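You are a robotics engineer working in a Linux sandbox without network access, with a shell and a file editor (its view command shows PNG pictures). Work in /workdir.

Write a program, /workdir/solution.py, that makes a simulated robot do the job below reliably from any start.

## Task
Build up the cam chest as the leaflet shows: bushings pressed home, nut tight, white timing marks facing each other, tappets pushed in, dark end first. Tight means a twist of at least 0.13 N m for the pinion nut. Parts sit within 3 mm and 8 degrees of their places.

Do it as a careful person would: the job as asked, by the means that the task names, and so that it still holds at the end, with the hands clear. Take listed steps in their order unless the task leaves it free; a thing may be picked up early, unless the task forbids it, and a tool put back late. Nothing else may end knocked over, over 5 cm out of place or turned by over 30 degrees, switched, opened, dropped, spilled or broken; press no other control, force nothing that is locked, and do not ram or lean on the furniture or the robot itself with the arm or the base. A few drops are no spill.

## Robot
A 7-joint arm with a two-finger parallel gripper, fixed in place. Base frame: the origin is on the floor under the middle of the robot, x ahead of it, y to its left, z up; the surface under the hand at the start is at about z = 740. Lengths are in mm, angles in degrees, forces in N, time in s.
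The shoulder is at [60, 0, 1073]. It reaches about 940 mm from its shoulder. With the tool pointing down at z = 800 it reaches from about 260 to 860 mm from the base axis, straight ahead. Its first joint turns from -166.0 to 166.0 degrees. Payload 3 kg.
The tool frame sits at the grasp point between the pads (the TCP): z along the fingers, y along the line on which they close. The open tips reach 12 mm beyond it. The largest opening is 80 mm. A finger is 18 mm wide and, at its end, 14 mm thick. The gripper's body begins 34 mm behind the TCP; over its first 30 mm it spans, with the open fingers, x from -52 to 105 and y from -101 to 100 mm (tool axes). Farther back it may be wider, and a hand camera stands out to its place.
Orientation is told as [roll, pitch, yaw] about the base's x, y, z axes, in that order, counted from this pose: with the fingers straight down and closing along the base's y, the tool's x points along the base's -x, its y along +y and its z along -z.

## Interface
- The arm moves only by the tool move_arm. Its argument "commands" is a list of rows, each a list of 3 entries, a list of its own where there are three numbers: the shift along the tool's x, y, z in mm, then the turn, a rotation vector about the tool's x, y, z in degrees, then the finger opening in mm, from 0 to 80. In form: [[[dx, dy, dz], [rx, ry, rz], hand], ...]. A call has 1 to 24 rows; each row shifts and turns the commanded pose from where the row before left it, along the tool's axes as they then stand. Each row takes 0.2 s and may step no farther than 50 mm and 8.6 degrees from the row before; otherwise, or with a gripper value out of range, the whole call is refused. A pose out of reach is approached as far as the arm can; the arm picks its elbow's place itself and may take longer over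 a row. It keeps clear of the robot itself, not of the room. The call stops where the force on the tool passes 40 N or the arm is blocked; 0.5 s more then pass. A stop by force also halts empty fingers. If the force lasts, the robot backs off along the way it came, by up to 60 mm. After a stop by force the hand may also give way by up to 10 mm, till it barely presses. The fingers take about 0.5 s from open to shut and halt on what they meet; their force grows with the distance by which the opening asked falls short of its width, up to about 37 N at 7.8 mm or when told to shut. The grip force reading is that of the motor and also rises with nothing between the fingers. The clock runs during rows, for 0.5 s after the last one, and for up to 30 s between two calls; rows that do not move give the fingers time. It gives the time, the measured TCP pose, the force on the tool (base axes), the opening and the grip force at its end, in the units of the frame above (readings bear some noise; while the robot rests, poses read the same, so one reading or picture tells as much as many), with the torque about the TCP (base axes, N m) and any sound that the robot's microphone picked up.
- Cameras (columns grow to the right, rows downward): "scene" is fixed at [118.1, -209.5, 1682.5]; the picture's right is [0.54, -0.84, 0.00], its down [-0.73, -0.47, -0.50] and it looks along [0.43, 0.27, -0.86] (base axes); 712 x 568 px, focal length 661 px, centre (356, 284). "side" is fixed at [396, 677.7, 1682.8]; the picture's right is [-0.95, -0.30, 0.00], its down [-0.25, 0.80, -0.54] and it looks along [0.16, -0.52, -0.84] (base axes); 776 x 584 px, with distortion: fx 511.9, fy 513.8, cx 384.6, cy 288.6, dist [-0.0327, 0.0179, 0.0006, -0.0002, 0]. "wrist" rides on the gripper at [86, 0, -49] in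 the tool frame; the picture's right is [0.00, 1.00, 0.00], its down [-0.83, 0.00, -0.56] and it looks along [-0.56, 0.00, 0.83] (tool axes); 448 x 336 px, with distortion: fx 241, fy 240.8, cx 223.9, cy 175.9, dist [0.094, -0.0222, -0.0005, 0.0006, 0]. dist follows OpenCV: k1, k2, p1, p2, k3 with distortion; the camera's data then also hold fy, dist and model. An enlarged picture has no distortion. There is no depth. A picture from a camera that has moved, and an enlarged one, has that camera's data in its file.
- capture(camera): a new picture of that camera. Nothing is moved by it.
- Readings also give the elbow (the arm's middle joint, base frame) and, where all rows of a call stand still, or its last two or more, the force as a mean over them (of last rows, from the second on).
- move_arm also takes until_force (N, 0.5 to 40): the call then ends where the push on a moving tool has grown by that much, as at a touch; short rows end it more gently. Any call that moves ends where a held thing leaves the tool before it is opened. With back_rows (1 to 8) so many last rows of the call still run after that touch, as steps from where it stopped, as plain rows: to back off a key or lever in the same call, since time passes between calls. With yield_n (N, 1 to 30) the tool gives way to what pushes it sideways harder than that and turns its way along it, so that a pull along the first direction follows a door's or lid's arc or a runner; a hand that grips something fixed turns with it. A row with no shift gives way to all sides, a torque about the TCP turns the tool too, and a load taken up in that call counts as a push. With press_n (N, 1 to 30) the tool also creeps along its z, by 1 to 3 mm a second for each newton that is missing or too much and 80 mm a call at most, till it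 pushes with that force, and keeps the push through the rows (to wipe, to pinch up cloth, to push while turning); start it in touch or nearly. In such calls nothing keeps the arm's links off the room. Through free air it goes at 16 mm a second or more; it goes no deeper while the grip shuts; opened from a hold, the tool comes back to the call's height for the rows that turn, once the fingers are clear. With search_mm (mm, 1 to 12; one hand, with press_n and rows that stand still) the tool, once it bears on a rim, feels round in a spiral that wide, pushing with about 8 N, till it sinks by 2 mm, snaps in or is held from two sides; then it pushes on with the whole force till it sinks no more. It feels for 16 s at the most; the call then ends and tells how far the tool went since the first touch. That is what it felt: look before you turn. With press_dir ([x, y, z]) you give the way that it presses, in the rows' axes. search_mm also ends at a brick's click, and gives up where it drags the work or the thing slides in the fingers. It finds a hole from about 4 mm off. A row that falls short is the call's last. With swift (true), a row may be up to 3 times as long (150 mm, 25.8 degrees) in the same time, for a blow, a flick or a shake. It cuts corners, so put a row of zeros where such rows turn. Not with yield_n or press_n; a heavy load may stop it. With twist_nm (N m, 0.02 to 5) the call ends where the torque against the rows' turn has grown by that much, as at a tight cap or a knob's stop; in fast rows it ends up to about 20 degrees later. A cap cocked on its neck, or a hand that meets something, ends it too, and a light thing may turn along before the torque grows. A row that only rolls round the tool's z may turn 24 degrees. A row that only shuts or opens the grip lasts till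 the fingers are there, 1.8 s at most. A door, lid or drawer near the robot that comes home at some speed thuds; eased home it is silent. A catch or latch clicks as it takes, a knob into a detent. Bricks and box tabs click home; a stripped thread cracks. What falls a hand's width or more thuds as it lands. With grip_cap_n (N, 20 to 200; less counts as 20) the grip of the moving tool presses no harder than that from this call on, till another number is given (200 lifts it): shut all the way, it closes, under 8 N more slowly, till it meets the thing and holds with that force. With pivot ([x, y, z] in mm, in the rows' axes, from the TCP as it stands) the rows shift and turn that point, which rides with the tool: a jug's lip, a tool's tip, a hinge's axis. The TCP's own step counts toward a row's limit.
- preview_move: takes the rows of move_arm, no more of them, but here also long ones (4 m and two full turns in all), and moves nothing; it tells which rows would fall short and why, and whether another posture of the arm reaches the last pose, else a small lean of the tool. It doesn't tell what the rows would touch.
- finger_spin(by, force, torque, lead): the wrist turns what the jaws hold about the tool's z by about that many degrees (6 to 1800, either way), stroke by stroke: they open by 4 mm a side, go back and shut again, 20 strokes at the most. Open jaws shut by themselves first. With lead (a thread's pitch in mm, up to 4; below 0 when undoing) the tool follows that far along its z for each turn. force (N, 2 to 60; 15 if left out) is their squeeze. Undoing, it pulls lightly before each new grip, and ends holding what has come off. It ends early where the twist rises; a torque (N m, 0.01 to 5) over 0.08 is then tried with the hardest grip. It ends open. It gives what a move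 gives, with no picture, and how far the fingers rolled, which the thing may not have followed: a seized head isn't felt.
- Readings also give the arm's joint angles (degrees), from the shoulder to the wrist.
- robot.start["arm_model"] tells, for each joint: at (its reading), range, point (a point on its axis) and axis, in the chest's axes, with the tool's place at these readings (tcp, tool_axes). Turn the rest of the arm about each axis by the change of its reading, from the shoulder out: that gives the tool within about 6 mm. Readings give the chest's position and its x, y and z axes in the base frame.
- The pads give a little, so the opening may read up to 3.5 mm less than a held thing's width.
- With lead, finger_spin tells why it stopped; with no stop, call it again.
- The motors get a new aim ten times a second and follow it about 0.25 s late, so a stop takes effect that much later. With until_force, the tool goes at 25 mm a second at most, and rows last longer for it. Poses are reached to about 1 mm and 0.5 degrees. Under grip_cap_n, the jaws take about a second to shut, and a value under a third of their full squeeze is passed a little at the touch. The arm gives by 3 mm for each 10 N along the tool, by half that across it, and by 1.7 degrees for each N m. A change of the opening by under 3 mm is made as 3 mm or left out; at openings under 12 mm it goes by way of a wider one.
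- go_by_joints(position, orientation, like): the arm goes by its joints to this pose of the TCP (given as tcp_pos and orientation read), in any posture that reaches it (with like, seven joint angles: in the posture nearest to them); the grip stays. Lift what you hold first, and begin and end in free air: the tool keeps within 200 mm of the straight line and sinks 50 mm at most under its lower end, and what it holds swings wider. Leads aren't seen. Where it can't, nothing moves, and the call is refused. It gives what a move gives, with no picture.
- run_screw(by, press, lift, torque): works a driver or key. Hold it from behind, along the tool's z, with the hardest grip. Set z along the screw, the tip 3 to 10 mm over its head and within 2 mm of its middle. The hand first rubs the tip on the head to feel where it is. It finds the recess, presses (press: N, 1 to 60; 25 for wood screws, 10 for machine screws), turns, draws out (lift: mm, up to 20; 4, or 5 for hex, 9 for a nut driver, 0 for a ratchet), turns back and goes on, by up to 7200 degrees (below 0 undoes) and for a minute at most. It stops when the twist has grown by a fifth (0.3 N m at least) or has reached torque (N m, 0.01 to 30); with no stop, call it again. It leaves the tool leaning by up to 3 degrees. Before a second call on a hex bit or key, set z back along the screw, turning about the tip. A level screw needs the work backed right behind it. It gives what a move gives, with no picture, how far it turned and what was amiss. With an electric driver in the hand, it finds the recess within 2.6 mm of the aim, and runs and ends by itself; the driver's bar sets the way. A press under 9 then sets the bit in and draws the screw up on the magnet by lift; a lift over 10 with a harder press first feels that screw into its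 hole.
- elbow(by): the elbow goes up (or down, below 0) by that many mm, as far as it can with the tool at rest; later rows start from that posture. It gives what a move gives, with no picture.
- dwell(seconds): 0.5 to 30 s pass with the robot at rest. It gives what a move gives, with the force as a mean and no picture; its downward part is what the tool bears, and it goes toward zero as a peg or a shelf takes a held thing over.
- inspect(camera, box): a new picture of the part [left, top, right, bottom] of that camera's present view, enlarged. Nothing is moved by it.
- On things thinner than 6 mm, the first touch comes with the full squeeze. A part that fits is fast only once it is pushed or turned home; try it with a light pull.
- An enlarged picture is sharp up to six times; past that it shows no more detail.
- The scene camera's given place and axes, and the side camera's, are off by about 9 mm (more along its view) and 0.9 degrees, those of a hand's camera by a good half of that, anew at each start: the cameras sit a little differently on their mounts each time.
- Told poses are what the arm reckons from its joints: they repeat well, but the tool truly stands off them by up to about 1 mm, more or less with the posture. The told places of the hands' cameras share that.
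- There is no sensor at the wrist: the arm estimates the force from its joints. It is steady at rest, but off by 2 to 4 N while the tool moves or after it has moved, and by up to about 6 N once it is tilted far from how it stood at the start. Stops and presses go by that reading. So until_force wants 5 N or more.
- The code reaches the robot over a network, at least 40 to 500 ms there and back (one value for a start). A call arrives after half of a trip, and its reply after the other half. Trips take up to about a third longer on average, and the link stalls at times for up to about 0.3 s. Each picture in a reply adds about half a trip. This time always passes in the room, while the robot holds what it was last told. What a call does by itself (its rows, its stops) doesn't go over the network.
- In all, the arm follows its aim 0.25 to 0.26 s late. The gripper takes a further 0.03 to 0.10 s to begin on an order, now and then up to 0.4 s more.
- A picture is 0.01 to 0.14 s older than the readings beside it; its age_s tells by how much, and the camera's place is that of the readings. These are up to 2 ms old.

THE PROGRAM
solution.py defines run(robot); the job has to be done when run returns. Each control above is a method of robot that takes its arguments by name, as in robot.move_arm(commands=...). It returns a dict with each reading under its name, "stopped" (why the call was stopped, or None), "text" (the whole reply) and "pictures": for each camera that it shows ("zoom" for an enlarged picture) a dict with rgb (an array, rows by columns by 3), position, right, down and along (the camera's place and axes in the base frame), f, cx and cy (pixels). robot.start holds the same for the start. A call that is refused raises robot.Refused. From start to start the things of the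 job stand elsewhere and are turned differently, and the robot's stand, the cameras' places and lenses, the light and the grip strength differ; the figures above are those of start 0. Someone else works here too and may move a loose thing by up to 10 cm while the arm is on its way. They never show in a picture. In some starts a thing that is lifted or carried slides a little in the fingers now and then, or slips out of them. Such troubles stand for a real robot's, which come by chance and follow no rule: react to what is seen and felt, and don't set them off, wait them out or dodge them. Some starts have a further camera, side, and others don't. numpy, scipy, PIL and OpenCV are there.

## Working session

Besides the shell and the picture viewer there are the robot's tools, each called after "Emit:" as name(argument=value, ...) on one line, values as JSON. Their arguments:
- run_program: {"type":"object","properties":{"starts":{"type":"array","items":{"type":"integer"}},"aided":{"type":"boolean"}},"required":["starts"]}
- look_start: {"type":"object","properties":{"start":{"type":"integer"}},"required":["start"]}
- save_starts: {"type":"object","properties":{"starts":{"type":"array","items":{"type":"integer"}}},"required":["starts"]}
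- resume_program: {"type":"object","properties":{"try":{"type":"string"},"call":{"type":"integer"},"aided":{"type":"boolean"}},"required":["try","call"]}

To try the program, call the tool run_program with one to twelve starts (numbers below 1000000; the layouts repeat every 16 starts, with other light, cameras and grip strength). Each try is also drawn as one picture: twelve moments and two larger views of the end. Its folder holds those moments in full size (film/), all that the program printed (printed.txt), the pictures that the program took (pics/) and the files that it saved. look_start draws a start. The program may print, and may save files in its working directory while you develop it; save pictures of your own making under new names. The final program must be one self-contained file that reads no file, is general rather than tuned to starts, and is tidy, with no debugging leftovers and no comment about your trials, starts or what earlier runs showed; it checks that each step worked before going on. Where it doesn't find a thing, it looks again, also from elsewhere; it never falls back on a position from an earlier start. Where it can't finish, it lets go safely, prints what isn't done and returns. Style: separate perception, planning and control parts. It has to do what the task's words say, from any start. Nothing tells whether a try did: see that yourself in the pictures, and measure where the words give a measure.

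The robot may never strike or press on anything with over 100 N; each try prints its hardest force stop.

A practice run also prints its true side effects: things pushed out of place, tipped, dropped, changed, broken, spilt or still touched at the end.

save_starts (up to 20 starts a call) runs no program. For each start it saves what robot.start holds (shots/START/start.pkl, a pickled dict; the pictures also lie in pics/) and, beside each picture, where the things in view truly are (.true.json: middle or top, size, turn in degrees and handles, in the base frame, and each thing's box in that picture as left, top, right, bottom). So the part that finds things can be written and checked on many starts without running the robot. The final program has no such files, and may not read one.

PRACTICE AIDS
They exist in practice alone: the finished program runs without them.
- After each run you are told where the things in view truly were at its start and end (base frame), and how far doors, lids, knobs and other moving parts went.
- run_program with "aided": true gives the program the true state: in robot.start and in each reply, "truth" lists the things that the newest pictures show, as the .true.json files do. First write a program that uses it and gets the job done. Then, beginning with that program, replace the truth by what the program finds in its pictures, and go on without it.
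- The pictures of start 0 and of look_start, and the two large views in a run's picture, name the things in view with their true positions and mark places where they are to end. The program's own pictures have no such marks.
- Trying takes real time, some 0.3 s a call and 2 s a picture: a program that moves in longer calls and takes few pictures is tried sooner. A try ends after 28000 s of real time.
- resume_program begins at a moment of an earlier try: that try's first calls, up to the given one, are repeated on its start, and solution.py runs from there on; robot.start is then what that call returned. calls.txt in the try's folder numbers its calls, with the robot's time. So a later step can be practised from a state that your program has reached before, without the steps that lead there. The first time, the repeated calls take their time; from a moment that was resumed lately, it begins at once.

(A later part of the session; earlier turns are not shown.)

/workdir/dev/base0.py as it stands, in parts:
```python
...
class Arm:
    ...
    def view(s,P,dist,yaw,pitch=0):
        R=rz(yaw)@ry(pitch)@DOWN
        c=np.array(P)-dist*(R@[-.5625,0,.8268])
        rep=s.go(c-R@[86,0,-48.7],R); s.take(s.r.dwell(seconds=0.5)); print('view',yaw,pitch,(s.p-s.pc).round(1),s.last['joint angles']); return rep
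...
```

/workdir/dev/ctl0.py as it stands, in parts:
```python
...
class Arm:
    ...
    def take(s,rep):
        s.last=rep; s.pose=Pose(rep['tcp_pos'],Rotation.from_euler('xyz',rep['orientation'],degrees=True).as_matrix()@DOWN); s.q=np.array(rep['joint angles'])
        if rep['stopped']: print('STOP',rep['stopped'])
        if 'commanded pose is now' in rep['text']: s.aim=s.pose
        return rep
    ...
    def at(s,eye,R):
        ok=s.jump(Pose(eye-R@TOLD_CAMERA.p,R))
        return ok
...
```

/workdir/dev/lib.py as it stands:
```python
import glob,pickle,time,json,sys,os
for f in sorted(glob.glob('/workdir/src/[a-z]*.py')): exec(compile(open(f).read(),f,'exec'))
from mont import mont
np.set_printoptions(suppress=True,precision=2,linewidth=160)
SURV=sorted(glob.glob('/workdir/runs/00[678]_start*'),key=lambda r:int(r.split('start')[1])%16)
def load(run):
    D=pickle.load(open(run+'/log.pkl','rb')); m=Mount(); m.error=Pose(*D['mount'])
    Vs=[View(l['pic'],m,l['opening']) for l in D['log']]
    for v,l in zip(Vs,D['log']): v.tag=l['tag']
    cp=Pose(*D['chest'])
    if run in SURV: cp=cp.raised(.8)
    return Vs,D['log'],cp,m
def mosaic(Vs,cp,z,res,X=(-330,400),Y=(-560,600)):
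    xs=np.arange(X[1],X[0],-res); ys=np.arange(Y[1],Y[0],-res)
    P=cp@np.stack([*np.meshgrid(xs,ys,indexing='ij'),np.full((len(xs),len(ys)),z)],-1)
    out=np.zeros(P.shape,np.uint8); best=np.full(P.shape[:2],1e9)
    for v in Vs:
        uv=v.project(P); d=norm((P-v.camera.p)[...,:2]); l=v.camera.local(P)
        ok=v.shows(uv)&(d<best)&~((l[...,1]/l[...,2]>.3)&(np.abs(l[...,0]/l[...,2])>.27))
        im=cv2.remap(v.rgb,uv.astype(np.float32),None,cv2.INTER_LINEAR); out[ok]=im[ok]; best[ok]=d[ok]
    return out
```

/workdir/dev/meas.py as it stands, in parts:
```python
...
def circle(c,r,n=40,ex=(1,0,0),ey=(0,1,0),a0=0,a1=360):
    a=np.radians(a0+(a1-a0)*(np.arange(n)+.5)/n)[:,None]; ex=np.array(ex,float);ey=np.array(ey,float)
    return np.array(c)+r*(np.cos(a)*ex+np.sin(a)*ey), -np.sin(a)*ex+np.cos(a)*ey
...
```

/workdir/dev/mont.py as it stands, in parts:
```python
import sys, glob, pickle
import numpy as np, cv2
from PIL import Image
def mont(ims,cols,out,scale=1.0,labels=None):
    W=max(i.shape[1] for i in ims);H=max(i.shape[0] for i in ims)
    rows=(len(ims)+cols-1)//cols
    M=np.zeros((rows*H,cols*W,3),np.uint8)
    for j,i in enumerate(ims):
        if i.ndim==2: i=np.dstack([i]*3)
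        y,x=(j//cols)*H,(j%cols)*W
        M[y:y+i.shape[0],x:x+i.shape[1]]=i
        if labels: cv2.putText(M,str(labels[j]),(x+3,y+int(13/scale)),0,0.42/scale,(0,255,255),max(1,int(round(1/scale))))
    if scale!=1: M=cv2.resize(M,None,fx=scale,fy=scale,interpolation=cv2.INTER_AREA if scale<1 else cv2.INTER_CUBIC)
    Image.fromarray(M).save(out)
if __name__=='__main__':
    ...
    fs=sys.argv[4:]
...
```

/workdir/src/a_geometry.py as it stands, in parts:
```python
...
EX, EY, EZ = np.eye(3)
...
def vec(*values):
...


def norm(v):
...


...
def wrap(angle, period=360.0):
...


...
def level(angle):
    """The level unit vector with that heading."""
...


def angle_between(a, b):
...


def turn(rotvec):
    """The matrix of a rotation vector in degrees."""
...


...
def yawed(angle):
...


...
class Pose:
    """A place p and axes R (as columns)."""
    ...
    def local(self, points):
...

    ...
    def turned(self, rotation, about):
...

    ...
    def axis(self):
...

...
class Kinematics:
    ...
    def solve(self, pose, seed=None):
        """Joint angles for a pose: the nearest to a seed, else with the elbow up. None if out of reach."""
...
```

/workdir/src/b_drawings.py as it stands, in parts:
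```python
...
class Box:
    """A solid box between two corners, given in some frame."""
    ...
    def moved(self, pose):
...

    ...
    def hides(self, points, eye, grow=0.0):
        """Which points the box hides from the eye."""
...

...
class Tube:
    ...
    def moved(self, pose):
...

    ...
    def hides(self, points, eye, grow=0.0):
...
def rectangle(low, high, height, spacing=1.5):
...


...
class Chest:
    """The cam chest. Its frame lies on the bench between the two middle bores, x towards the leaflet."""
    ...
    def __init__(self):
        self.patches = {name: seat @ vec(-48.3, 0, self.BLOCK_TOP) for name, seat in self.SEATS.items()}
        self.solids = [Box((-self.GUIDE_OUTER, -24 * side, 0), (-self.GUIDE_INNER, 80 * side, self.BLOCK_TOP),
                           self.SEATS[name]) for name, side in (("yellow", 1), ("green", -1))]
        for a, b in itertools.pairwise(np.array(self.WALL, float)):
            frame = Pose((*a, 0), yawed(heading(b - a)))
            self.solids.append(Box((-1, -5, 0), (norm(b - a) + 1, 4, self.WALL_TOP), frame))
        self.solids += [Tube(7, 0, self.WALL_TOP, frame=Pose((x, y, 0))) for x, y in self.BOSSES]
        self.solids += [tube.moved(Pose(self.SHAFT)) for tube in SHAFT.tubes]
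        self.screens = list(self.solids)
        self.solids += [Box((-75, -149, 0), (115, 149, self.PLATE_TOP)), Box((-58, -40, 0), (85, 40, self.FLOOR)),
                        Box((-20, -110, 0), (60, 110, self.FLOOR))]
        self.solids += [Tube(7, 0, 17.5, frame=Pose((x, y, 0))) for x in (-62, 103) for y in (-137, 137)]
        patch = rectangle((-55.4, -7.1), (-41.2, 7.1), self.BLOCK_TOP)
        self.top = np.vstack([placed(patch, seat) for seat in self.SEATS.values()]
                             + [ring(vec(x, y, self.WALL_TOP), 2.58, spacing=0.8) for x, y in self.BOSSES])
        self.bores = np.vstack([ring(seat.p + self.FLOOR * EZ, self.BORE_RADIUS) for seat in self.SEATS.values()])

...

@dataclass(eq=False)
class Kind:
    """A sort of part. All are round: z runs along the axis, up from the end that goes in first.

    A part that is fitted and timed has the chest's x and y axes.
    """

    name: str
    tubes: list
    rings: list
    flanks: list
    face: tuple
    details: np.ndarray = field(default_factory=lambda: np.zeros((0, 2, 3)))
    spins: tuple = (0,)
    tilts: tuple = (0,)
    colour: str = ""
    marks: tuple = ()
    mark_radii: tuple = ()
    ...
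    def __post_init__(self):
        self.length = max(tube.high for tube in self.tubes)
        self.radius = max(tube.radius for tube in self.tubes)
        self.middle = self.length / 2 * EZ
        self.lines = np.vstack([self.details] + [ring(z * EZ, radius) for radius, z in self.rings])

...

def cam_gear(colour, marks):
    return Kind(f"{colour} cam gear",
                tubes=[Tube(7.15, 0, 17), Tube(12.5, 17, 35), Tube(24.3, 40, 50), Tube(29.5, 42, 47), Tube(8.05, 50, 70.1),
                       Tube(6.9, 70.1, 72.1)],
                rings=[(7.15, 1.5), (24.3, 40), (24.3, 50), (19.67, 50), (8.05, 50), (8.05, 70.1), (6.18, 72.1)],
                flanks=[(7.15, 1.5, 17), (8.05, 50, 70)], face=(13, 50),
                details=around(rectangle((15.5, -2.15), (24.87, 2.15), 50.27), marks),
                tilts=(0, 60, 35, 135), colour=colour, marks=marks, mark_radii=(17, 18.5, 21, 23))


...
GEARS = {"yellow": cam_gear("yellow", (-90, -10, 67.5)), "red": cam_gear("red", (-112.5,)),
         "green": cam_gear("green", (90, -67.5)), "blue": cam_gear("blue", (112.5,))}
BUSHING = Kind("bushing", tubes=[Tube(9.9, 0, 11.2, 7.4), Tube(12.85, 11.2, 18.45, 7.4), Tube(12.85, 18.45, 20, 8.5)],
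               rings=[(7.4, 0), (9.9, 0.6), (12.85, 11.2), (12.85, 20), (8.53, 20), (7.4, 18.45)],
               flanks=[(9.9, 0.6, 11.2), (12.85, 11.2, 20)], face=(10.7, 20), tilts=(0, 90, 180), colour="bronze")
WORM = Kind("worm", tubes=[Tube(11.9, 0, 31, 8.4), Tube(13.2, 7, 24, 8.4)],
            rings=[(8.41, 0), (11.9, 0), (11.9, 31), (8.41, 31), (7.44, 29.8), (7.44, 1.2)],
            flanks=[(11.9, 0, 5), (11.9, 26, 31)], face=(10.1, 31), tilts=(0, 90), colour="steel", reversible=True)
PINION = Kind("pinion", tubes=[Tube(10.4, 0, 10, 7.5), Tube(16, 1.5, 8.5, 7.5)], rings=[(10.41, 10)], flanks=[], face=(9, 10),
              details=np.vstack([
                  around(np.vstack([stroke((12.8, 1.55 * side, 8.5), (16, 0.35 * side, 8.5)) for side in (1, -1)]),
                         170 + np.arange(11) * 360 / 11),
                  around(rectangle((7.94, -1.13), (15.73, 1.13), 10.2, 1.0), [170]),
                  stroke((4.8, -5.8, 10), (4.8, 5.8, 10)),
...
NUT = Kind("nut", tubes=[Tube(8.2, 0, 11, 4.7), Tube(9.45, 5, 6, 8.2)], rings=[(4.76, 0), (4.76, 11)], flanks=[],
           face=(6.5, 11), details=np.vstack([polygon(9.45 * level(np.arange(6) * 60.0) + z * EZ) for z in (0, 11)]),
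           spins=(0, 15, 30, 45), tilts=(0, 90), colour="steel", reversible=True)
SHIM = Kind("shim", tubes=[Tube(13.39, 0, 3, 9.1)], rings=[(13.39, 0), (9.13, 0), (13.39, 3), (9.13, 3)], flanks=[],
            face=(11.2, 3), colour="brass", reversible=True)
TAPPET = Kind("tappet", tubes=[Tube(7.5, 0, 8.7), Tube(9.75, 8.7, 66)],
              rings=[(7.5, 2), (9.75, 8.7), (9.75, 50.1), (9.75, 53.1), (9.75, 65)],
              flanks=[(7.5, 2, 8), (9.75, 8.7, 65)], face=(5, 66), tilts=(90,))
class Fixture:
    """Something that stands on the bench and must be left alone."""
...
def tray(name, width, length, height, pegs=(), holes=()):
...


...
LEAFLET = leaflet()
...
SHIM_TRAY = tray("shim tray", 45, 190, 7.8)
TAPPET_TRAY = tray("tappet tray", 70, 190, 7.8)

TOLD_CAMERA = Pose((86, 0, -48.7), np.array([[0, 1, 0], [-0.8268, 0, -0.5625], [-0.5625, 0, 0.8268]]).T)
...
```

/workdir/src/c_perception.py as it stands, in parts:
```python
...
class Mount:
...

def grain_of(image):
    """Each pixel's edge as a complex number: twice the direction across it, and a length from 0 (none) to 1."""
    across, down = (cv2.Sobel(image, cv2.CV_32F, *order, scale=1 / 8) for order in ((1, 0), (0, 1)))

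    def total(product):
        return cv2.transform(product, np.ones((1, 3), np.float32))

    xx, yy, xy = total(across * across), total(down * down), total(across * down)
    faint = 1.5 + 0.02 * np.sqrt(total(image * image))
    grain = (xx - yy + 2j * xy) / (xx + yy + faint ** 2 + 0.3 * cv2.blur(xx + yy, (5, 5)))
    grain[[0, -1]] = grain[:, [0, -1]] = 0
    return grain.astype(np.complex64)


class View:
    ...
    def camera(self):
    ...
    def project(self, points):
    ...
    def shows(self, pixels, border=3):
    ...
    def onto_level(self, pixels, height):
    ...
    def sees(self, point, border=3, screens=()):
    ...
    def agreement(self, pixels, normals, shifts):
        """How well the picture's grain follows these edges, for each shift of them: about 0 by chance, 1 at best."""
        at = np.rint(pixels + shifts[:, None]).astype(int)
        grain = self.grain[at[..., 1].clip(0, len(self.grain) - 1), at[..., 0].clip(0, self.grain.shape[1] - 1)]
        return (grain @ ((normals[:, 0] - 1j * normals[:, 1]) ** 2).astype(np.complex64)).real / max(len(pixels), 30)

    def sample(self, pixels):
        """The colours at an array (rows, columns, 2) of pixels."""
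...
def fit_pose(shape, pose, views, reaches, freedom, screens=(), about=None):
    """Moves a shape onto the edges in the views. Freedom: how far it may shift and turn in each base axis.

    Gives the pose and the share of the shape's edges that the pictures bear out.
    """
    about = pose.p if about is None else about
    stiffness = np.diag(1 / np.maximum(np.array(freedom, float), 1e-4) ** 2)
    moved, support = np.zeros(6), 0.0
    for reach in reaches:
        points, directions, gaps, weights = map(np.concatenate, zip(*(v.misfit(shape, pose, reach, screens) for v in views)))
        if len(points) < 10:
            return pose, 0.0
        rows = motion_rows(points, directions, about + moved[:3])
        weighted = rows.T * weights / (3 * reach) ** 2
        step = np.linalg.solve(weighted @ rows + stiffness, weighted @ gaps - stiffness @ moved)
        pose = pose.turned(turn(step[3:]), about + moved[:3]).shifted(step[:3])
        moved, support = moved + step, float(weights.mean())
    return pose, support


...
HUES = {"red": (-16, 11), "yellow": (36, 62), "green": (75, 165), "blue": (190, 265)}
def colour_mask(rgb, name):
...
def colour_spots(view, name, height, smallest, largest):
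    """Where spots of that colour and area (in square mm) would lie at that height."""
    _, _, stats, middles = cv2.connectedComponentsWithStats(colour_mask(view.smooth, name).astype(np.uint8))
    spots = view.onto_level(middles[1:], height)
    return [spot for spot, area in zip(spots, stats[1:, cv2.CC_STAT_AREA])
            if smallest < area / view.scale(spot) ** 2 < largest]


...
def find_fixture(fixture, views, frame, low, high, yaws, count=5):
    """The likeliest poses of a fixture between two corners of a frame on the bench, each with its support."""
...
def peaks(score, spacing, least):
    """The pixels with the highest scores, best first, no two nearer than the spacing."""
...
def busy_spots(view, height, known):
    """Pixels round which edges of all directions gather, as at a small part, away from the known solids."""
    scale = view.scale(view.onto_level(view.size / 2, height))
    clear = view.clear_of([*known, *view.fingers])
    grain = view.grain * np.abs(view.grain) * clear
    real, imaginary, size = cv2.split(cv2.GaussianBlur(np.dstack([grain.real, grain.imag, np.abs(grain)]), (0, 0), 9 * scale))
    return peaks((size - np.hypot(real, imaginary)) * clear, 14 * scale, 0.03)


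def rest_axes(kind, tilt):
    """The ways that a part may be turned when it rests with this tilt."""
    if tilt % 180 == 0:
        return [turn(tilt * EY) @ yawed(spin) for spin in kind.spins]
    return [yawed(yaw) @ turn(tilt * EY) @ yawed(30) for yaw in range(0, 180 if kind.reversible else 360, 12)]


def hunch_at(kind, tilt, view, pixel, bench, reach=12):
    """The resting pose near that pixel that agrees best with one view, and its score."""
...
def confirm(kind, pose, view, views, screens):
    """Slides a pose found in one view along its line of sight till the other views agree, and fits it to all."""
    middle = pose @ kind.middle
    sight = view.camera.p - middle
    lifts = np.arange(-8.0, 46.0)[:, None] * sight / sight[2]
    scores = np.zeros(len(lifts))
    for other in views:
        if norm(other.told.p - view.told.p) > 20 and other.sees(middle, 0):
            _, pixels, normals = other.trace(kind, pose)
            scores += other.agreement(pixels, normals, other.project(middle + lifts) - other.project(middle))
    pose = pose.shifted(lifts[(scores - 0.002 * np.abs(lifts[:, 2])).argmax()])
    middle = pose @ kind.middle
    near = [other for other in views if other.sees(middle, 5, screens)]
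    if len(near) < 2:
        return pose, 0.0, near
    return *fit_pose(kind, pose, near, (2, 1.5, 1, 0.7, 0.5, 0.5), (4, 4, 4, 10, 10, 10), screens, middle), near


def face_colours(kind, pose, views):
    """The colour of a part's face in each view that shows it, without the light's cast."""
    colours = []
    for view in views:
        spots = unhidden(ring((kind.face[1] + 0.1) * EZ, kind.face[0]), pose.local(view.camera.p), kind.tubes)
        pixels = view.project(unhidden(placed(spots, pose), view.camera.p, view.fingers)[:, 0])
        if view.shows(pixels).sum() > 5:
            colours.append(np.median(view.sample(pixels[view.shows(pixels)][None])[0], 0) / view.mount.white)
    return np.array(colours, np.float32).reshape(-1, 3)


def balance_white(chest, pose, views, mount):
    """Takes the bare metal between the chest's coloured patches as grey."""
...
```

```bash
cd /workdir/dev && cat > t5.py <<'E'
from lib import *
cv2.setNumThreads(1)
k=0
Vs,L,cp,m=load(SURV[k]); S=[v for v in Vs if v.tag=='survey']; ch=Chest(); bench=cp.p[2]
lp=find_fixture(LEAFLET,S,cp,(120,-350),(350,350),np.arange(-30,30,.7))[0][0]
screens=[LEAFLET.solids[0].moved(lp),Box((-55,-60,0),(85,60,70),cp),Box((-15,-120,0),(55,120,70),cp)]
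t=time.time(); spots=[(v,p) for v in S for p in busy_spots(v,bench+10,screens)]; print(len(spots),time.time()-t)
import cProfile,pstats
pr=cProfile.Profile(); pr.enable()
t=time.time(); [hunch_at(BUSHING,0,v,p,bench) for v,p in spots[:200]]; print((time.time()-t)/200); pr.disable(); pstats.Stats(pr).sort_stats('cumtime').print_stats(10)
ims=[]
for v in S[4:52:6]:
    im=v.rgb.copy()
    for w,p in spots:
        if w is v: cv2.circle(im,tuple(map(int,p)),3,(0,255,255),-1)
    g=v.grain; ims+=[im,cv2.cvtColor(np.dstack([np.angle(g)%(2*np.pi)/2/np.pi*180,0*g.real+255,np.abs(g)*255]).astype(np.uint8),cv2.COLOR_HSV2RGB)]
mont(ims,4,'../pics/t.png',.8)
E
timeout 100 python3 t5.py | cut -c1-150
```

```text
8932 1.4240810871124268
0.0023906612396240234
         156146 function calls (154346 primitive calls) in 0.478 seconds

   Ordered by: cumulative time
   List reduced from 105 to 10 due to restriction <10>

   ncalls  tottime  percall  cumtime  percall filename:lineno(function)
      200    0.004    0.000    0.478    0.002 /workdir/src/c_perception.py:301(hunch_at)
      200    0.206    0.001    0.248    0.001 /workdir/src/c_perception.py:84(agreement)
      200    0.005    0.000    0.184    0.001 /workdir/src/c_perception.py:94(trace)
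      200    0.007    0.000    0.124    0.001 /workdir/src/b_drawings.py:168(edges)
      400    0.008    0.000    0.107    0.000 /workdir/src/b_drawings.py:88(unhidden)
      600    0.022    0.000    0.066    0.000 /workdir/src/b_drawings.py:74(hides)
     9704    0.046    0.000    0.046    0.000 {method 'reduce' of 'numpy.ufunc' objects}
     1600    0.001    0.000    0.033    0.000 {method 'clip' of 'numpy.ndarray' objects}
      800    0.013    0.000    0.033    0.000 /workdir/src/b_drawings.py:44(hides)
```

View /workdir/pics/t.png

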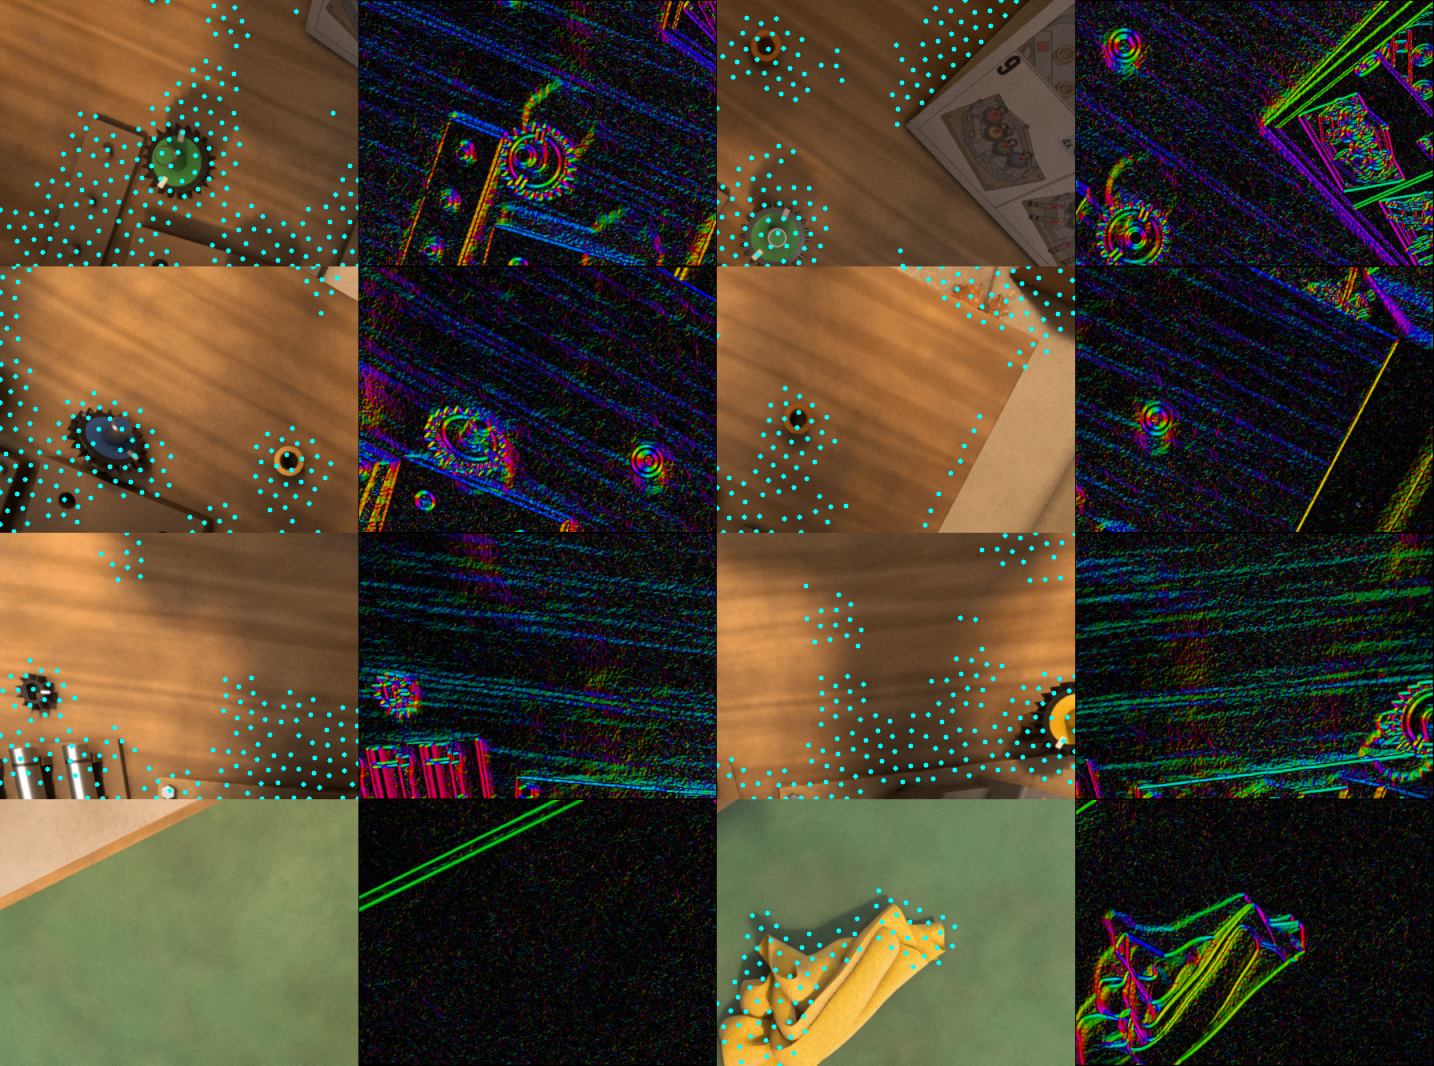

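```bash
cd /workdir && python3 - <<'E'
s=open('src/c_perception.py').read()
s=s.replace("def grain_of(image):","def grain_of(image, strictness=1.0):").replace("faint = 1.5 + 0.02 * np.sqrt(total(image * image))","faint = strictness * (1.5 + 0.02 * np.sqrt(total(image * image)))")
a=s.index("    grain = view.grain * np.abs(view.grain) * clear"); b=s.index("def rest_axes")
s=s[:a]+'''    grain = grain_of(view.smooth, 2.0)
    grain *= np.abs(grain) * clear
    real, imaginary, size = cv2.split(cv2.GaussianBlur(np.dstack([grain.real, grain.imag, np.abs(grain)]), (0, 0), 7 * scale))
    busy = size - np.hypot(real, imaginary)
    return peaks(busy * (busy > 0.85 * ndimage.maximum_filter(busy, int(9 * scale))), 16 * scale, 0.045)


'''+s[b:]
s=s.replace('''        at = np.rint(pixels + shifts[:, None]).astype(int)
        grain = self.grain[at[..., 1].clip(0, len(self.grain) - 1), at[..., 0].clip(0, self.grain.shape[1] - 1)]
''','''        stride = vec(1, self.size[0])
        grain = self.grain.take((np.rint(pixels) @ stride).astype(int) + (np.rint(shifts) @ stride).astype(int)[:, None], mode="clip")
''')
open('src/c_perception.py','w').write(s)
E
cd dev && python3 - <<'E'
s=open('t5.py').read()
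s=s.replace("pstats.Stats(pr).sort_stats('cumtime').print_stats(10)","pass").replace("S[4:52:6]","S[1:56:3]+S[:1]").replace("g=v.grain; ims+=[im,cv2","ims+=[im] #").replace("ims,4,'../pics/t.png',.8","ims,5,'../pics/t.png',.6")
open('t5.py','w').write(s)
E
timeout 100 python3 t5.py
```

```text
1025 1.227278232574463
0.002121778726577759
```

View /workdir/pics/t.png

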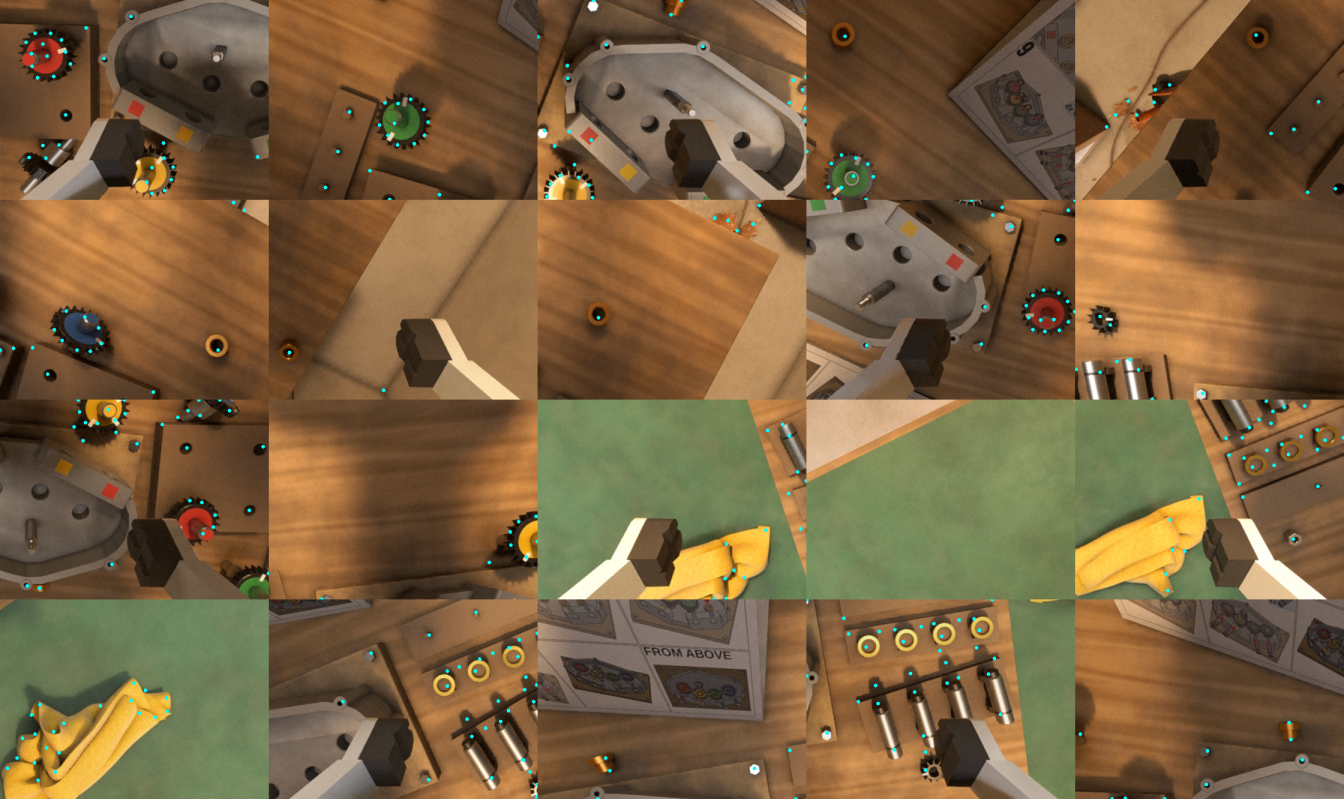

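```bash
cd /workdir && python3 - <<'E'
s=open('src/b_drawings.py').read()
s=s.replace('''TAPPET_TRAY = tray("tappet tray", 70, 190, 7.8)
''','''CRADLES = [Pose((33, y, 28), turn(-90 * EY)) for y in (-69, -23, 23, 69)]
TAPPET_TRAY = Fixture("tappet tray", [Box((-36, -95, 0), (36, 95, 7.8))] + [Box((-24, y - 12, 0), (24, y + 12, 22)) for y in (-69, -23, 23, 69)],
                      np.vstack([rectangle((-33, cradle.p[1] - 9.7), (24.3, cradle.p[1] + 9.7), 28, 2) for cradle in CRADLES]))
''')
s=s.replace('''def cam_gear(colour, marks):''','''@dataclass(eq=False)
class Thing:
    """A part or a fixture, and where it is."""

    kind: object
    pose: Pose

    @property
    def middle(self):
        return self.pose @ self.kind.middle

    @property
    def solids(self):
        return [solid.moved(self.pose) for solid in self.kind.solids]


def cam_gear(colour, marks):''').replace("self.tubes","self.solids").replace("tubes=[","solids=[").replace("    tubes: list","    solids: list").replace("SHAFT.tubes","SHAFT.solids")
open('src/b_drawings.py','w').write(s)
s=open('src/c_perception.py').read()
s=s.replace("kind.tubes","kind.solids")
s=s.replace("colour_mask(view.smooth, name)","colour_mask(view.smooth / view.mount.white, name)")
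s+='''

class Finder:
    """Finds parts in a set of views. What it has found, or been told of, is not looked at again."""

    def __init__(self, views, bench, screens, known=()):
        self.views, self.bench, self.screens, self.known = views, bench, list(screens), []
        self.spots = {view: busy_spots(view, bench + 10, screens) for view in views}
        for part in known:
            self.claim(part)

    def claim(self, part):
        self.known.append(part)
        for view, pixels in self.spots.items():
            behind = view.onto_level(pixels, self.bench)
            self.spots[view] = pixels[~np.any([solid.hides(behind, view.camera.p, 9) for solid in part.solids], 0)]

    def leads(self, kind, tilt):
        if kind.colour in HUES and tilt < 90:
            return [(view, view.project(spot)) for view in self.views
                    for spot in colour_spots(view, kind.colour, self.bench + 45, 150, 1800) if view.sees(spot, 0, self.screens)]
        return [(view, pixel) for view, pixels in self.spots.items() for pixel in pixels]

    def candidates(self, kind, tilt):
        """Poses in which such a part seems to rest with about that tilt, with their support, likeliest first."""
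        hunches = [(*hunch_at(kind, tilt, view, pixel, self.bench), view) for view, pixel in self.leads(kind, tilt)]
        tried = []
        for score, pose, view in sorted(hunches, key=lambda hunch: -hunch[0])[:60]:
            pixel = view.project(pose @ kind.middle)
            if len(tried) < 12 and all(norm(view.project(other[0] @ kind.middle) - pixel) > 6 for other in tried):
                pose, support, near = confirm(kind, pose, view, self.views, self.screens)
                if support > 0:
                    tried.append((pose, support, score, near))
        return sorted(tried, key=lambda entry: -entry[1])
'''
open('src/c_perception.py','w').write(s)
E
cd dev && cat > t4.py <<'E'
from lib import *
cv2.setNumThreads(1)
for k in map(int,sys.argv[1:]):
    Vs,L,cp,m=load(SURV[k]); S=[v for v in Vs if v.tag=='survey']; ch=Chest(); bench=cp.p[2]; t0=time.time()
    balance_white(ch,cp,[v for v in Vs if v.tag=='cal'],m)
    lp=find_fixture(LEAFLET,S,cp,(120,-350),(350,350),np.arange(-30,30,.7))[0][0]
    screens=[LEAFLET.solids[0].moved(lp),Box((-55,-60,0),(85,60,70),cp),Box((-15,-120,0),(55,120,70),cp)]
    F=Finder(S,bench,screens); out=[]; print(k,'white',(m.white*100).round(1))
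    tp=find_fixture(TAPPET_TRAY,S,cp,(-250,-500),(300,520),np.arange(0,180,3),1)[0]
    mid=tp[0]@vec(-4.35,0,0)
    for flip in (0,180):
        P=tp[0].turned(yawed(flip),mid); R=[]
        for c in CRADLES:
            q=P@c; R.append(fit_pose(TAPPET,q,[v for v in S if v.sees(q@TAPPET.middle)],(2,1.5,1,.7,.5),(4,4,2,3,3,5),about=q@TAPPET.middle))
        print('   tappets',round(tp[1],2),[round(r[1],2) for r in R],round(wrap(P.yaw-cp.yaw)))
        if abs(wrap(P.yaw-cp.yaw))<90: [F.claim(Thing(TAPPET,r[0])) for r in R]
    for kind,tilt in [(g,t) for g in GEARS.values() for t in (0,60,35)]+[(SHIM,0),(BUSHING,0),(WORM,0),(NUT,0),(PINION,0),(BUSHING,90),(WORM,90)]:
        want=(4 if kind in(SHIM,BUSHING) else 1)-sum(p.kind is kind for p in F.known)
        if not want: continue
        t=time.time(); R=F.candidates(kind,tilt)
        out+=[(kind.name,tilt,cp.local(q@kind.middle),q.p,q.R,s,sc,len(n),face_colours(kind,q,n),i<want and s>.42) for i,(q,s,sc,n) in enumerate(R)]
        print('  ',kind.name[:6],tilt,round(time.time()-t,1),'  '.join('%d,%d,%d t%d %.2f/%.2f n%d'%(*cp.local(q@kind.middle),angle_between(q.axis,EZ),s,sc,len(n)) for q,s,sc,n in R[:want+1]),flush=True)
        for r in R[:want]:
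            if r[1]>.42: F.claim(Thing(kind,r[0]))
    pickle.dump(out,open(f'/tmp/det{k}.pkl','wb')); print('   total',time.time()-t0)
E
export OMP_NUM_THREADS=1 OPENBLAS_NUM_THREADS=1; timeout 200 python3 t4.py 0 > /tmp/a.txt & timeout 200 python3 t4.py 11 > /tmp/b.txt; wait; cat /tmp/a.txt /tmp/b.txt
```

```text
0 white [100.   84.1  68.3]
   tappets 0.5 [0.51, 0.49, 0.51, 0.52] 9
   tappets 0.5 [0.37, 0.4, 0.39, 0.38] -171
   yellow 0 2.0 -107,86,37 t2 0.46/0.46 n8  16,-304,29 t1 0.15/0.21 n7
   red ca 0 0.8 16,207,41 t0 0.59/0.57 n8  16,207,48 t0 0.21/0.20 n8
   green  0 1.3 101,302,36 t1 0.52/0.47 n8  92,-578,60 t1 0.12/0.10 n4
   blue c 0 1.5 -123,230,36 t1 0.16/0.19 n6  -146,224,28 t1 0.15/0.18 n4
   blue c 60 3.3 -123,216,25 t59 0.34/0.37 n7  -50,-303,22 t61 0.24/0.41 n7
   blue c 35 3.0 -134,218,25 t34 0.19/0.24 n5  -144,225,37 t35 0.19/0.31 n4
   shim 0 0.8 35,-298,18 t3 0.65/0.80 n8  35,-344,18 t1 0.65/0.80 n5  36,-206,17 t3 0.62/0.78 n7  35,-252,18 t3 0.60/0.80 n7  236,395,18 t8 0.50/0.76 n3
   bushin 0 1.3 236,395,11 t0 0.64/0.68 n3  7,490,10 t1 0.54/0.70 n6  -185,360,10 t0 0.54/0.80 n4  212,-241,22 t4 0.48/0.71 n5  11,492,4 t1 0.37/0.40 n6
   worm 0 1.2 104,-137,7 t3 0.23/0.45 n8  -63,138,7 t2 0.23/0.41 n9
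   nut 0 1.7 161,-324,5 t5 0.60/0.75 n7  -61,139,18 t7 0.26/0.46 n7
   pinion 0 1.7 -140,-264,5 t1 0.42/0.48 n6  -127,205,46 t2 0.18/0.30 n5
   worm 90 7.4 129,67,35 t86 0.54/0.57 n8  -4,-134,11 t88 0.41/0.55 n6
   total 30.897690296173096
11 white [100.   83.5  67.7]
   tappets 0.6 [0.57, 0.56, 0.59, 0.6] 13
   tappets 0.6 [0.42, 0.43, 0.41, 0.43] -167
   yellow 0 1.9 -93,301,37 t0 0.58/0.45 n4  43,-177,75 t0 0.16/0.24 n6
   red ca 0 0.5 -35,182,32 t5 0.23/0.25 n7  -35,189,28 t2 0.20/0.30 n8
   red ca 60 1.9 -15,169,24 t60 0.20/0.35 n7  -41,166,23 t59 0.20/0.31 n6
   red ca 35 1.0 -36,173,34 t30 0.59/0.52 n7  -48,94,33 t35 0.11/0.18 n5
   green  0 1.3 -222,40,37 t0 0.61/0.47 n3  204,-397,61 t0 0.09/0.09 n3
   blue c 0 0.8 -120,-68,37 t1 0.63/0.50 n4  -139,-303,28 t2 0.13/0.11 n4
   shim 0 0.8 27,-181,17 t3 0.70/0.77 n8  1,-269,17 t1 0.68/0.77 n9  -10,-313,17 t0 0.67/0.77 n6  14,-225,17 t2 0.66/0.76 n7  206,222,19 t7 0.52/0.80 n5
   bushin 0 1.4 206,222,11 t0 0.69/0.75 n5  276,193,11 t0 0.69/0.71 n2  37,446,10 t0 0.62/0.77 n6  -44,474,10 t0 0.54/0.61 n6  -61,-136,11 t4 0.24/0.35 n8
   worm 0 1.1 40,298,7 t2 0.30/0.35 n9  38,207,7 t3 0.30/0.38 n7
   nut 0 1.6 164,-316,5 t0 0.72/0.73 n5  -62,-139,17 t8 0.33/0.43 n8
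   pinion 0 1.4 249,-375,6 t0 0.63/0.39 n3  135,-152,19 t6 0.22/0.30 n6
   worm 90 6.2 237,553,12 t90 0.68/0.62 n2  245,556,13 t91 0.49/0.74 n2
   total 24.466774225234985
```

```bash
cd /workdir
python3 - <<'E'
s=open('src/c_perception.py').read()
s=s.replace('''        moved, support = moved + step, float(weights.mean())
    return pose, support
''','''        moved += step
    shares = np.linalg.solve(directions.T @ directions + np.eye(3), directions.T * weights @ directions + weights.mean() * np.eye(3))
    return pose, float(np.linalg.eigvals(shares).real.min())
''').replace("    moved, support = np.zeros(6), 0.0\n","    moved = np.zeros(6)\n").replace("Gives the pose and the share of the shape's edges that the pictures bear out.","Gives the pose and its support: the share of the edges that the pictures bear out, in the direction where it is least.")
s=s.replace('''    return *fit_pose(kind, pose, near, (2, 1.5, 1, 0.7, 0.5, 0.5), (4, 4, 4, 10, 10, 10), screens, middle), near
''','''    return *fit_part(kind, pose, near, screens), near
''')
s=s.replace('''def rest_axes(''','''def spin_by_marks(kind, pose, views, screens=()):
    """Turns a gear about its axis till its white marks lie where the views show them."""
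    angles = np.arange(360.0)
    spots = (np.array(kind.mark_radii)[:, None, None] * level(angles) + (kind.face[1] + 0.3) * EZ).reshape(-1, 3)
    total, count = np.zeros(360), np.full(360, 0.5)
    for view in views:
        eye, pixels = view.camera.p, view.project(pose @ spots).reshape(-1, 360, 2)
        hidden = np.any([solid.hides(pose @ spots, eye) for solid in [*Thing(kind, pose).solids, *view.fingers, *screens]], 0)
        seen = (view.shows(pixels) & ~hidden.reshape(-1, 360)).all(0)
        pale = np.log((view.sample(pixels) / view.mount.white).min(-1) + 8)
        contrast = pale - np.maximum(np.roll(pale, 14, 1), np.roll(pale, -14, 1))
        total += seen * np.sort(contrast, 0)[:3].mean(0).clip(0)
        count += seen
    white = ndimage.gaussian_filter1d(total / count, 3, mode="wrap")
    score = sum(np.interp(angles + mark, angles, white, period=360) for mark in kind.marks)
    return pose @ Pose(R=yawed(angles[score.argmax()]))


def fit_part(kind, pose, views, screens=()):
    """A part's exact pose from a rough one, and its support."""
    middle = pose @ kind.middle
    pose, _ = fit_pose(kind, pose, views, (2.5, 2, 1.5, 1), (4, 4, 4, 10, 10, 10), screens, middle)
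    if kind.marks and pose.axis[2] > -0.1:
        pose = spin_by_marks(kind, pose, views, screens)
    return fit_pose(kind, pose, views, (1.5, 1, 0.7, 0.5, 0.4, 0.4), (4, 4, 4, 10, 10, 10), screens, middle)


def rest_axes(''')
open('src/c_perception.py','w').write(s)
s=open('dev/t4.py').read()
s=s.replace("s,sc,len(n)) for","s,sc,len({tuple(v.told.p.round()) for v in n})) for").replace(".42",".38")
open('dev/t4.py','w').write(s)
E
cd dev; export OMP_NUM_THREADS=1 OPENBLAS_NUM_THREADS=1; timeout 500 python3 t4.py 0 1 2 3 4 5 6 7 > /tmp/a.txt 2>&1 & timeout 500 python3 t4.py 8 9 10 11 12 13 14 15 > /tmp/b.txt 2>&1; wait; grep white /tmp/a.txt /tmp/b.txt | cut -d: -f2 | tr '\n' ' '; cat > t6.py <<'E'
from lib import *
def hsv(c): return cv2.cvtColor(np.float32(c)[None]/255,cv2.COLOR_RGB2HSV)[0]
import collections
T=collections.defaultdict(list)
for k in range(16):
    out=pickle.load(open(f'/tmp/det{k}.pkl','rb')); seen=set()
    for name,tilt,loc,p,R,s,sc,n,c,ok in out:
        if ok or ((name,tilt) not in seen and s>.27):
            h=np.median(hsv(c),0) if len(c) else np.zeros(3); T[name,tilt].append('%s%d:%.2f h%d s%.2f'%('' if ok else '!',k,s,h[0],h[1]))
        if not ok: seen.add((name,tilt))
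for k,v in T.items(): print(k,' | '.join(v))
E
python3 t6.py
```

```text
0 white [100.   84.1  68.3] 1 white [100.   86.1  71.1] 2 white [100.   81.5  67.5] 3 white [100.   85.1  71.1] 4 white [100.   87.5  72.4] 5 white [100.   89.2  78.9] 6 white [100.   83.9  68. ] 7 white [100.   80.8  65.2] 8 white [100.   82.9  68.3] 9 white [100.   86.8  73.2] 10 white [100.   79.7  63.7] 11 white [100.   83.5  67.7] 12 white [100.   87.6  75. ] 13 white [100.   87.4  74.9] 14 white [100.   85.   72.9] 15 white [100.   86.4  73.3] ('yellow cam gear', 0) 0:0.47 h45 s0.70 | !1:0.36 h42 s0.92 | 2:0.40 h47 s0.69 | 5:0.56 h42 s0.86 | 7:0.67 h50 s0.56 | 8:0.51 h44 s0.63 | 11:0.57 h41 s0.72 | 12:0.57 h44 s0.74 | 13:0.58 h44 s0.71 | 14:0.52 h44 s0.73 | 15:0.56 h43 s0.90
('red cam gear', 0) 0:0.58 h5 s0.71 | 1:0.44 h4 s0.65 | !2:0.34 h4 s0.66 | 3:0.46 h4 s0.66 | !4:0.29 h4 s0.62 | 5:0.56 h3 s0.66 | 7:0.59 h7 s0.70 | 8:0.52 h2 s0.60 | 10:0.61 h6 s0.73 | 12:0.60 h5 s0.66 | 13:0.53 h3 s0.57 | 15:0.58 h3 s0.62
('green cam gear', 0) 0:0.52 h122 s0.46 | !2:0.37 h123 s0.45 | 3:0.53 h123 s0.48 | !4:0.30 h122 s0.48 | 5:0.54 h115 s0.45 | 6:0.58 h113 s0.47 | 7:0.57 h130 s0.44 | 8:0.53 h113 s0.46 | 9:0.63 h127 s0.45 | 10:0.63 h121 s0.43 | 11:0.63 h128 s0.50 | 12:0.53 h128 s0.48 | 13:0.51 h111 s0.49 | 14:0.46 h134 s0.42
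('blue cam gear', 60) !0:0.30 h218 s0.61 | 13:0.47 h217 s0.56 | !14:0.35 h217 s0.62
('shim', 0) 0:0.56 h45 s0.61 | 0:0.55 h49 s0.56 | 0:0.55 h55 s0.49 | 0:0.53 h45 s0.60 | !0:0.42 h33 s0.81 | 1:0.43 h42 s0.49 | 1:0.40 h45 s0.56 | !1:0.38 h47 s0.54 | 2:0.48 h34 s0.82 | 2:0.44 h49 s0.54 | 2:0.41 h49 s0.54 | 2:0.40 h45 s0.61 | !2:0.39 h214 s0.12 | 3:0.49 h45 s0.62 | 3:0.45 h50 s0.57 | 3:0.44 h55 s0.51 | 3:0.43 h33 s0.73 | !3:0.41 h44 s0.61 | 4:0.44 h48 s0.57 | 4:0.43 h45 s0.58 | 4:0.40 h47 s0.58 | !4:0.37 h42 s0.59 | 5:0.58 h48 s0.56 | 5:0.56 h48 s0.55 | 5:0.55 h47 s0.57 | 5:0.55 h46 s0.59 | !5:0.43 h32 s0.75 | 6:0.65 h48 s0.56 | 6:0.65 h48 s0.56 | 6:0.63 h46 s0.59 | 6:0.61 h47 s0.57 | !6:0.49 h33 s0.88 | 7:0.63 h47 s0.61 | 7:0.62 h48 s0.59 | 7:0.62 h49 s0.58 | 7:0.60 h49 s0.57 | !7:0.42 h34 s0.72 | 8:0.54 h59 s0.50 | 8:0.51 h44 s0.59 | 8:0.51 h43 s0.59 | 8:0.51 h48 s0.57 | !8:0.47 h33 s0.79 | 9:0.68 h52 s0.53 | 9:0.66 h48 s0.56 | 9:0.66 h47 s0.59 | 9:0.65 h49 s0.56 | !9:0.50 h242 s0.06 | 10:0.58 h45 s0.63 | 10:0.57 h47 s0.61 | 10:0.57 h45 s0.60 | 10:0.56 h46 s0.60 | !10:0.51 h40 s0.53 | 11:0.64 h47 s0.59 | 11:0.62 h46 s0.62 | 11:0.60 h47 s0.59 | 11:0.59 h46 s0.59 | !11:0.45 h33 s0.76 | 12:0.58 h51 s0.52 | 12:0.58 h43 s0.59 | 12:0.55 h45 s0.58 | 12:0.55 h44 s0.58 | !12:0.47 h33 s0.71 | 13:0.57 h56 s0.48 | 13:0.55 h50 s0.54 | 13:0.54 h46 s0.61 | 13:0.53 h44 s0.63 | !13:0.46 h193 s0.05 | 14:0.50 h45 s0.58 | 14:0.43 h47 s0.56 | 14:0.43 h33 s0.82 | 14:0.43 h33 s0.82 | !14:0.42 h35 s0.66 | 15:0.60 h50 s0.54 | 15:0.59 h45 s0.61 | 15:0.59 h48 s0.58 | 15:0.59 h44 s0.61 | !15:0.36 h33 s0.77
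('bushing', 0) 0:0.60 h32 s0.81 | 0:0.52 h33 s0.84 | 0:0.46 h33 s0.79 | 0:0.40 h213 s0.06 | 1:0.38 h33 s0.79 | !1:0.36 h33 s0.78 | 2:0.40 h36 s0.67 | !2:0.37 h37 s0.13 | 3:0.52 h33 s0.79 | 3:0.42 h33 s0.79 | 3:0.40 h215 s0.09 | 3:0.39 h213 s0.12 | !3:0.38 h37 s0.58 | !4:0.35 h32 s0.72 | 5:0.58 h35 s0.56 | 5:0.54 h32 s0.75 | 5:0.54 h32 s0.77 | 5:0.52 h32 s0.83 | !5:0.40 h219 s0.19 | 6:0.64 h32 s0.86 | 6:0.63 h34 s0.74 | 6:0.59 h33 s0.78 | 6:0.57 h32 s0.84 | !6:0.49 h231 s0.06 | 7:0.53 h33 s0.85 | 7:0.49 h34 s0.73 | 7:0.48 h34 s0.74 | 7:0.45 h33 s0.80 | !7:0.44 h130 s0.03 | 8:0.57 h32 s0.76 | 8:0.56 h33 s0.80 | 8:0.52 h37 s0.66 | 8:0.47 h32 s0.83 | !8:0.44 h218 s0.13 | 9:0.57 h33 s0.78 | 9:0.55 h32 s0.86 | 9:0.53 h32 s0.86 | 9:0.52 h32 s0.83 | !9:0.45 h240 s0.06 | 10:0.65 h40 s0.53 | 10:0.65 h40 s0.53 | 10:0.65 h40 s0.53 | 10:0.63 h40 s0.53 | !10:0.62 h33 s0.78 | 11:0.65 h34 s0.77 | 11:0.64 h32 s0.79 | 11:0.58 h33 s0.82 | 11:0.51 h33 s0.86 | 12:0.66 h33 s0.71 | 12:0.57 h32 s0.80 | 12:0.57 h33 s0.85 | 12:0.54 h36 s0.58 | !12:0.39 h215 s0.15 | 13:0.58 h32 s0.70 | 13:0.52 h32 s0.84 | 13:0.50 h34 s0.70 | 13:0.48 h32 s0.85 | !13:0.43 h184 s0.04 | 14:0.45 h33 s0.75 | 14:0.39 h39 s0.54 | !14:0.37 h56 s0.45 | 15:0.57 h39 s0.53 | 15:0.56 h33 s0.77 | 15:0.49 h33 s0.75 | !15:0.38 h30 s0.74
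('nut', 0) 0:0.53 h215 s0.23 | !1:0.29 h33 s0.43 | !2:0.28 h35 s0.45 | !3:0.29 h29 s0.84 | !4:0.36 h217 s0.22 | 5:0.51 h239 s0.03 | !5:0.31 h223 s0.14 | 6:0.64 h217 s0.22 | 7:0.66 h37 s0.06 | !7:0.28 h40 s0.26 | 8:0.60 h29 s0.09 | !8:0.28 h45 s0.19 | 9:0.74 h217 s0.18 | !9:0.30 h34 s0.41 | 10:0.60 h135 s0.03 | !10:0.28 h22 s0.93 | 11:0.66 h216 s0.20 | !11:0.28 h35 s0.28 | 12:0.58 h220 s0.19 | !12:0.28 h33 s0.22 | 13:0.56 h215 s0.10 | !14:0.38 h37 s0.09 | 15:0.56 h218 s0.14 | !15:0.30 h29 s0.86
('pinion', 0) 0:0.42 h215 s0.10 | !1:0.31 h29 s0.11 | !2:0.32 h33 s0.14 | !3:0.33 h77 s0.16 | !4:0.29 h35 s0.06 | 5:0.46 h218 s0.15 | 6:0.56 h30 s0.22 | 7:0.49 h212 s0.17 | 8:0.41 h32 s0.15 | 9:0.51 h123 s0.16 | 10:0.43 h26 s0.10 | 11:0.53 h26 s0.10 | 12:0.49 h226 s0.11 | 13:0.45 h212 s0.12 | !14:0.29 h32 s0.15 | 15:0.46 h214 s0.14 | !15:0.35 h32 s0.73
('blue cam gear', 0) !1:0.35 h219 s0.52 | 2:0.39 h223 s0.62 | 3:0.51 h224 s0.64 | !4:0.27 h225 s0.57 | 5:0.51 h217 s0.58 | 6:0.55 h218 s0.59 | 7:0.64 h224 s0.65 | 8:0.59 h224 s0.64 | 9:0.55 h226 s0.62 | 10:0.58 h218 s0.61 | 11:0.60 h219 s0.59 | 12:0.50 h218 s0.56 | 15:0.56 h225 s0.59
('worm', 0) !1:0.36 h33 s0.79 | !2:0.35 h52 s0.54 | !4:0.31 h32 s0.72 | 5:0.59 h217 s0.21 | 6:0.69 h228 s0.07 | !6:0.33 h30 s0.39 | 7:0.61 h220 s0.03 | !7:0.28 h31 s0.40 | 8:0.57 h211 s0.15 | !8:0.54 h212 s0.15 | 9:0.63 h219 s0.11 | !9:0.63 h219 s0.11 | 10:0.64 h210 s0.08 | !10:0.45 h33 s0.78 | !11:0.27 h30 s0.41 | 12:0.52 h215 s0.14 | !12:0.30 h28 s0.32 | 13:0.54 h190 s0.06 | 14:0.40 h123 s0.09 | !14:0.34 h55 s0.44 | !15:0.33 h31 s0.66
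('yellow cam gear', 60) 6:0.50 h42 s0.94 | 9:0.52 h44 s0.97 | 10:0.42 h46 s0.87
('red cam gear', 35) 6:0.53 h5 s0.75 | 9:0.60 h6 s0.72 | 11:0.60 h7 s0.82
('red cam gear', 60) !14:0.35 h7 s0.78
('green cam gear', 60) 15:0.41 h117 s0.50
('worm', 90) 15:0.42 h43 s0.33
```

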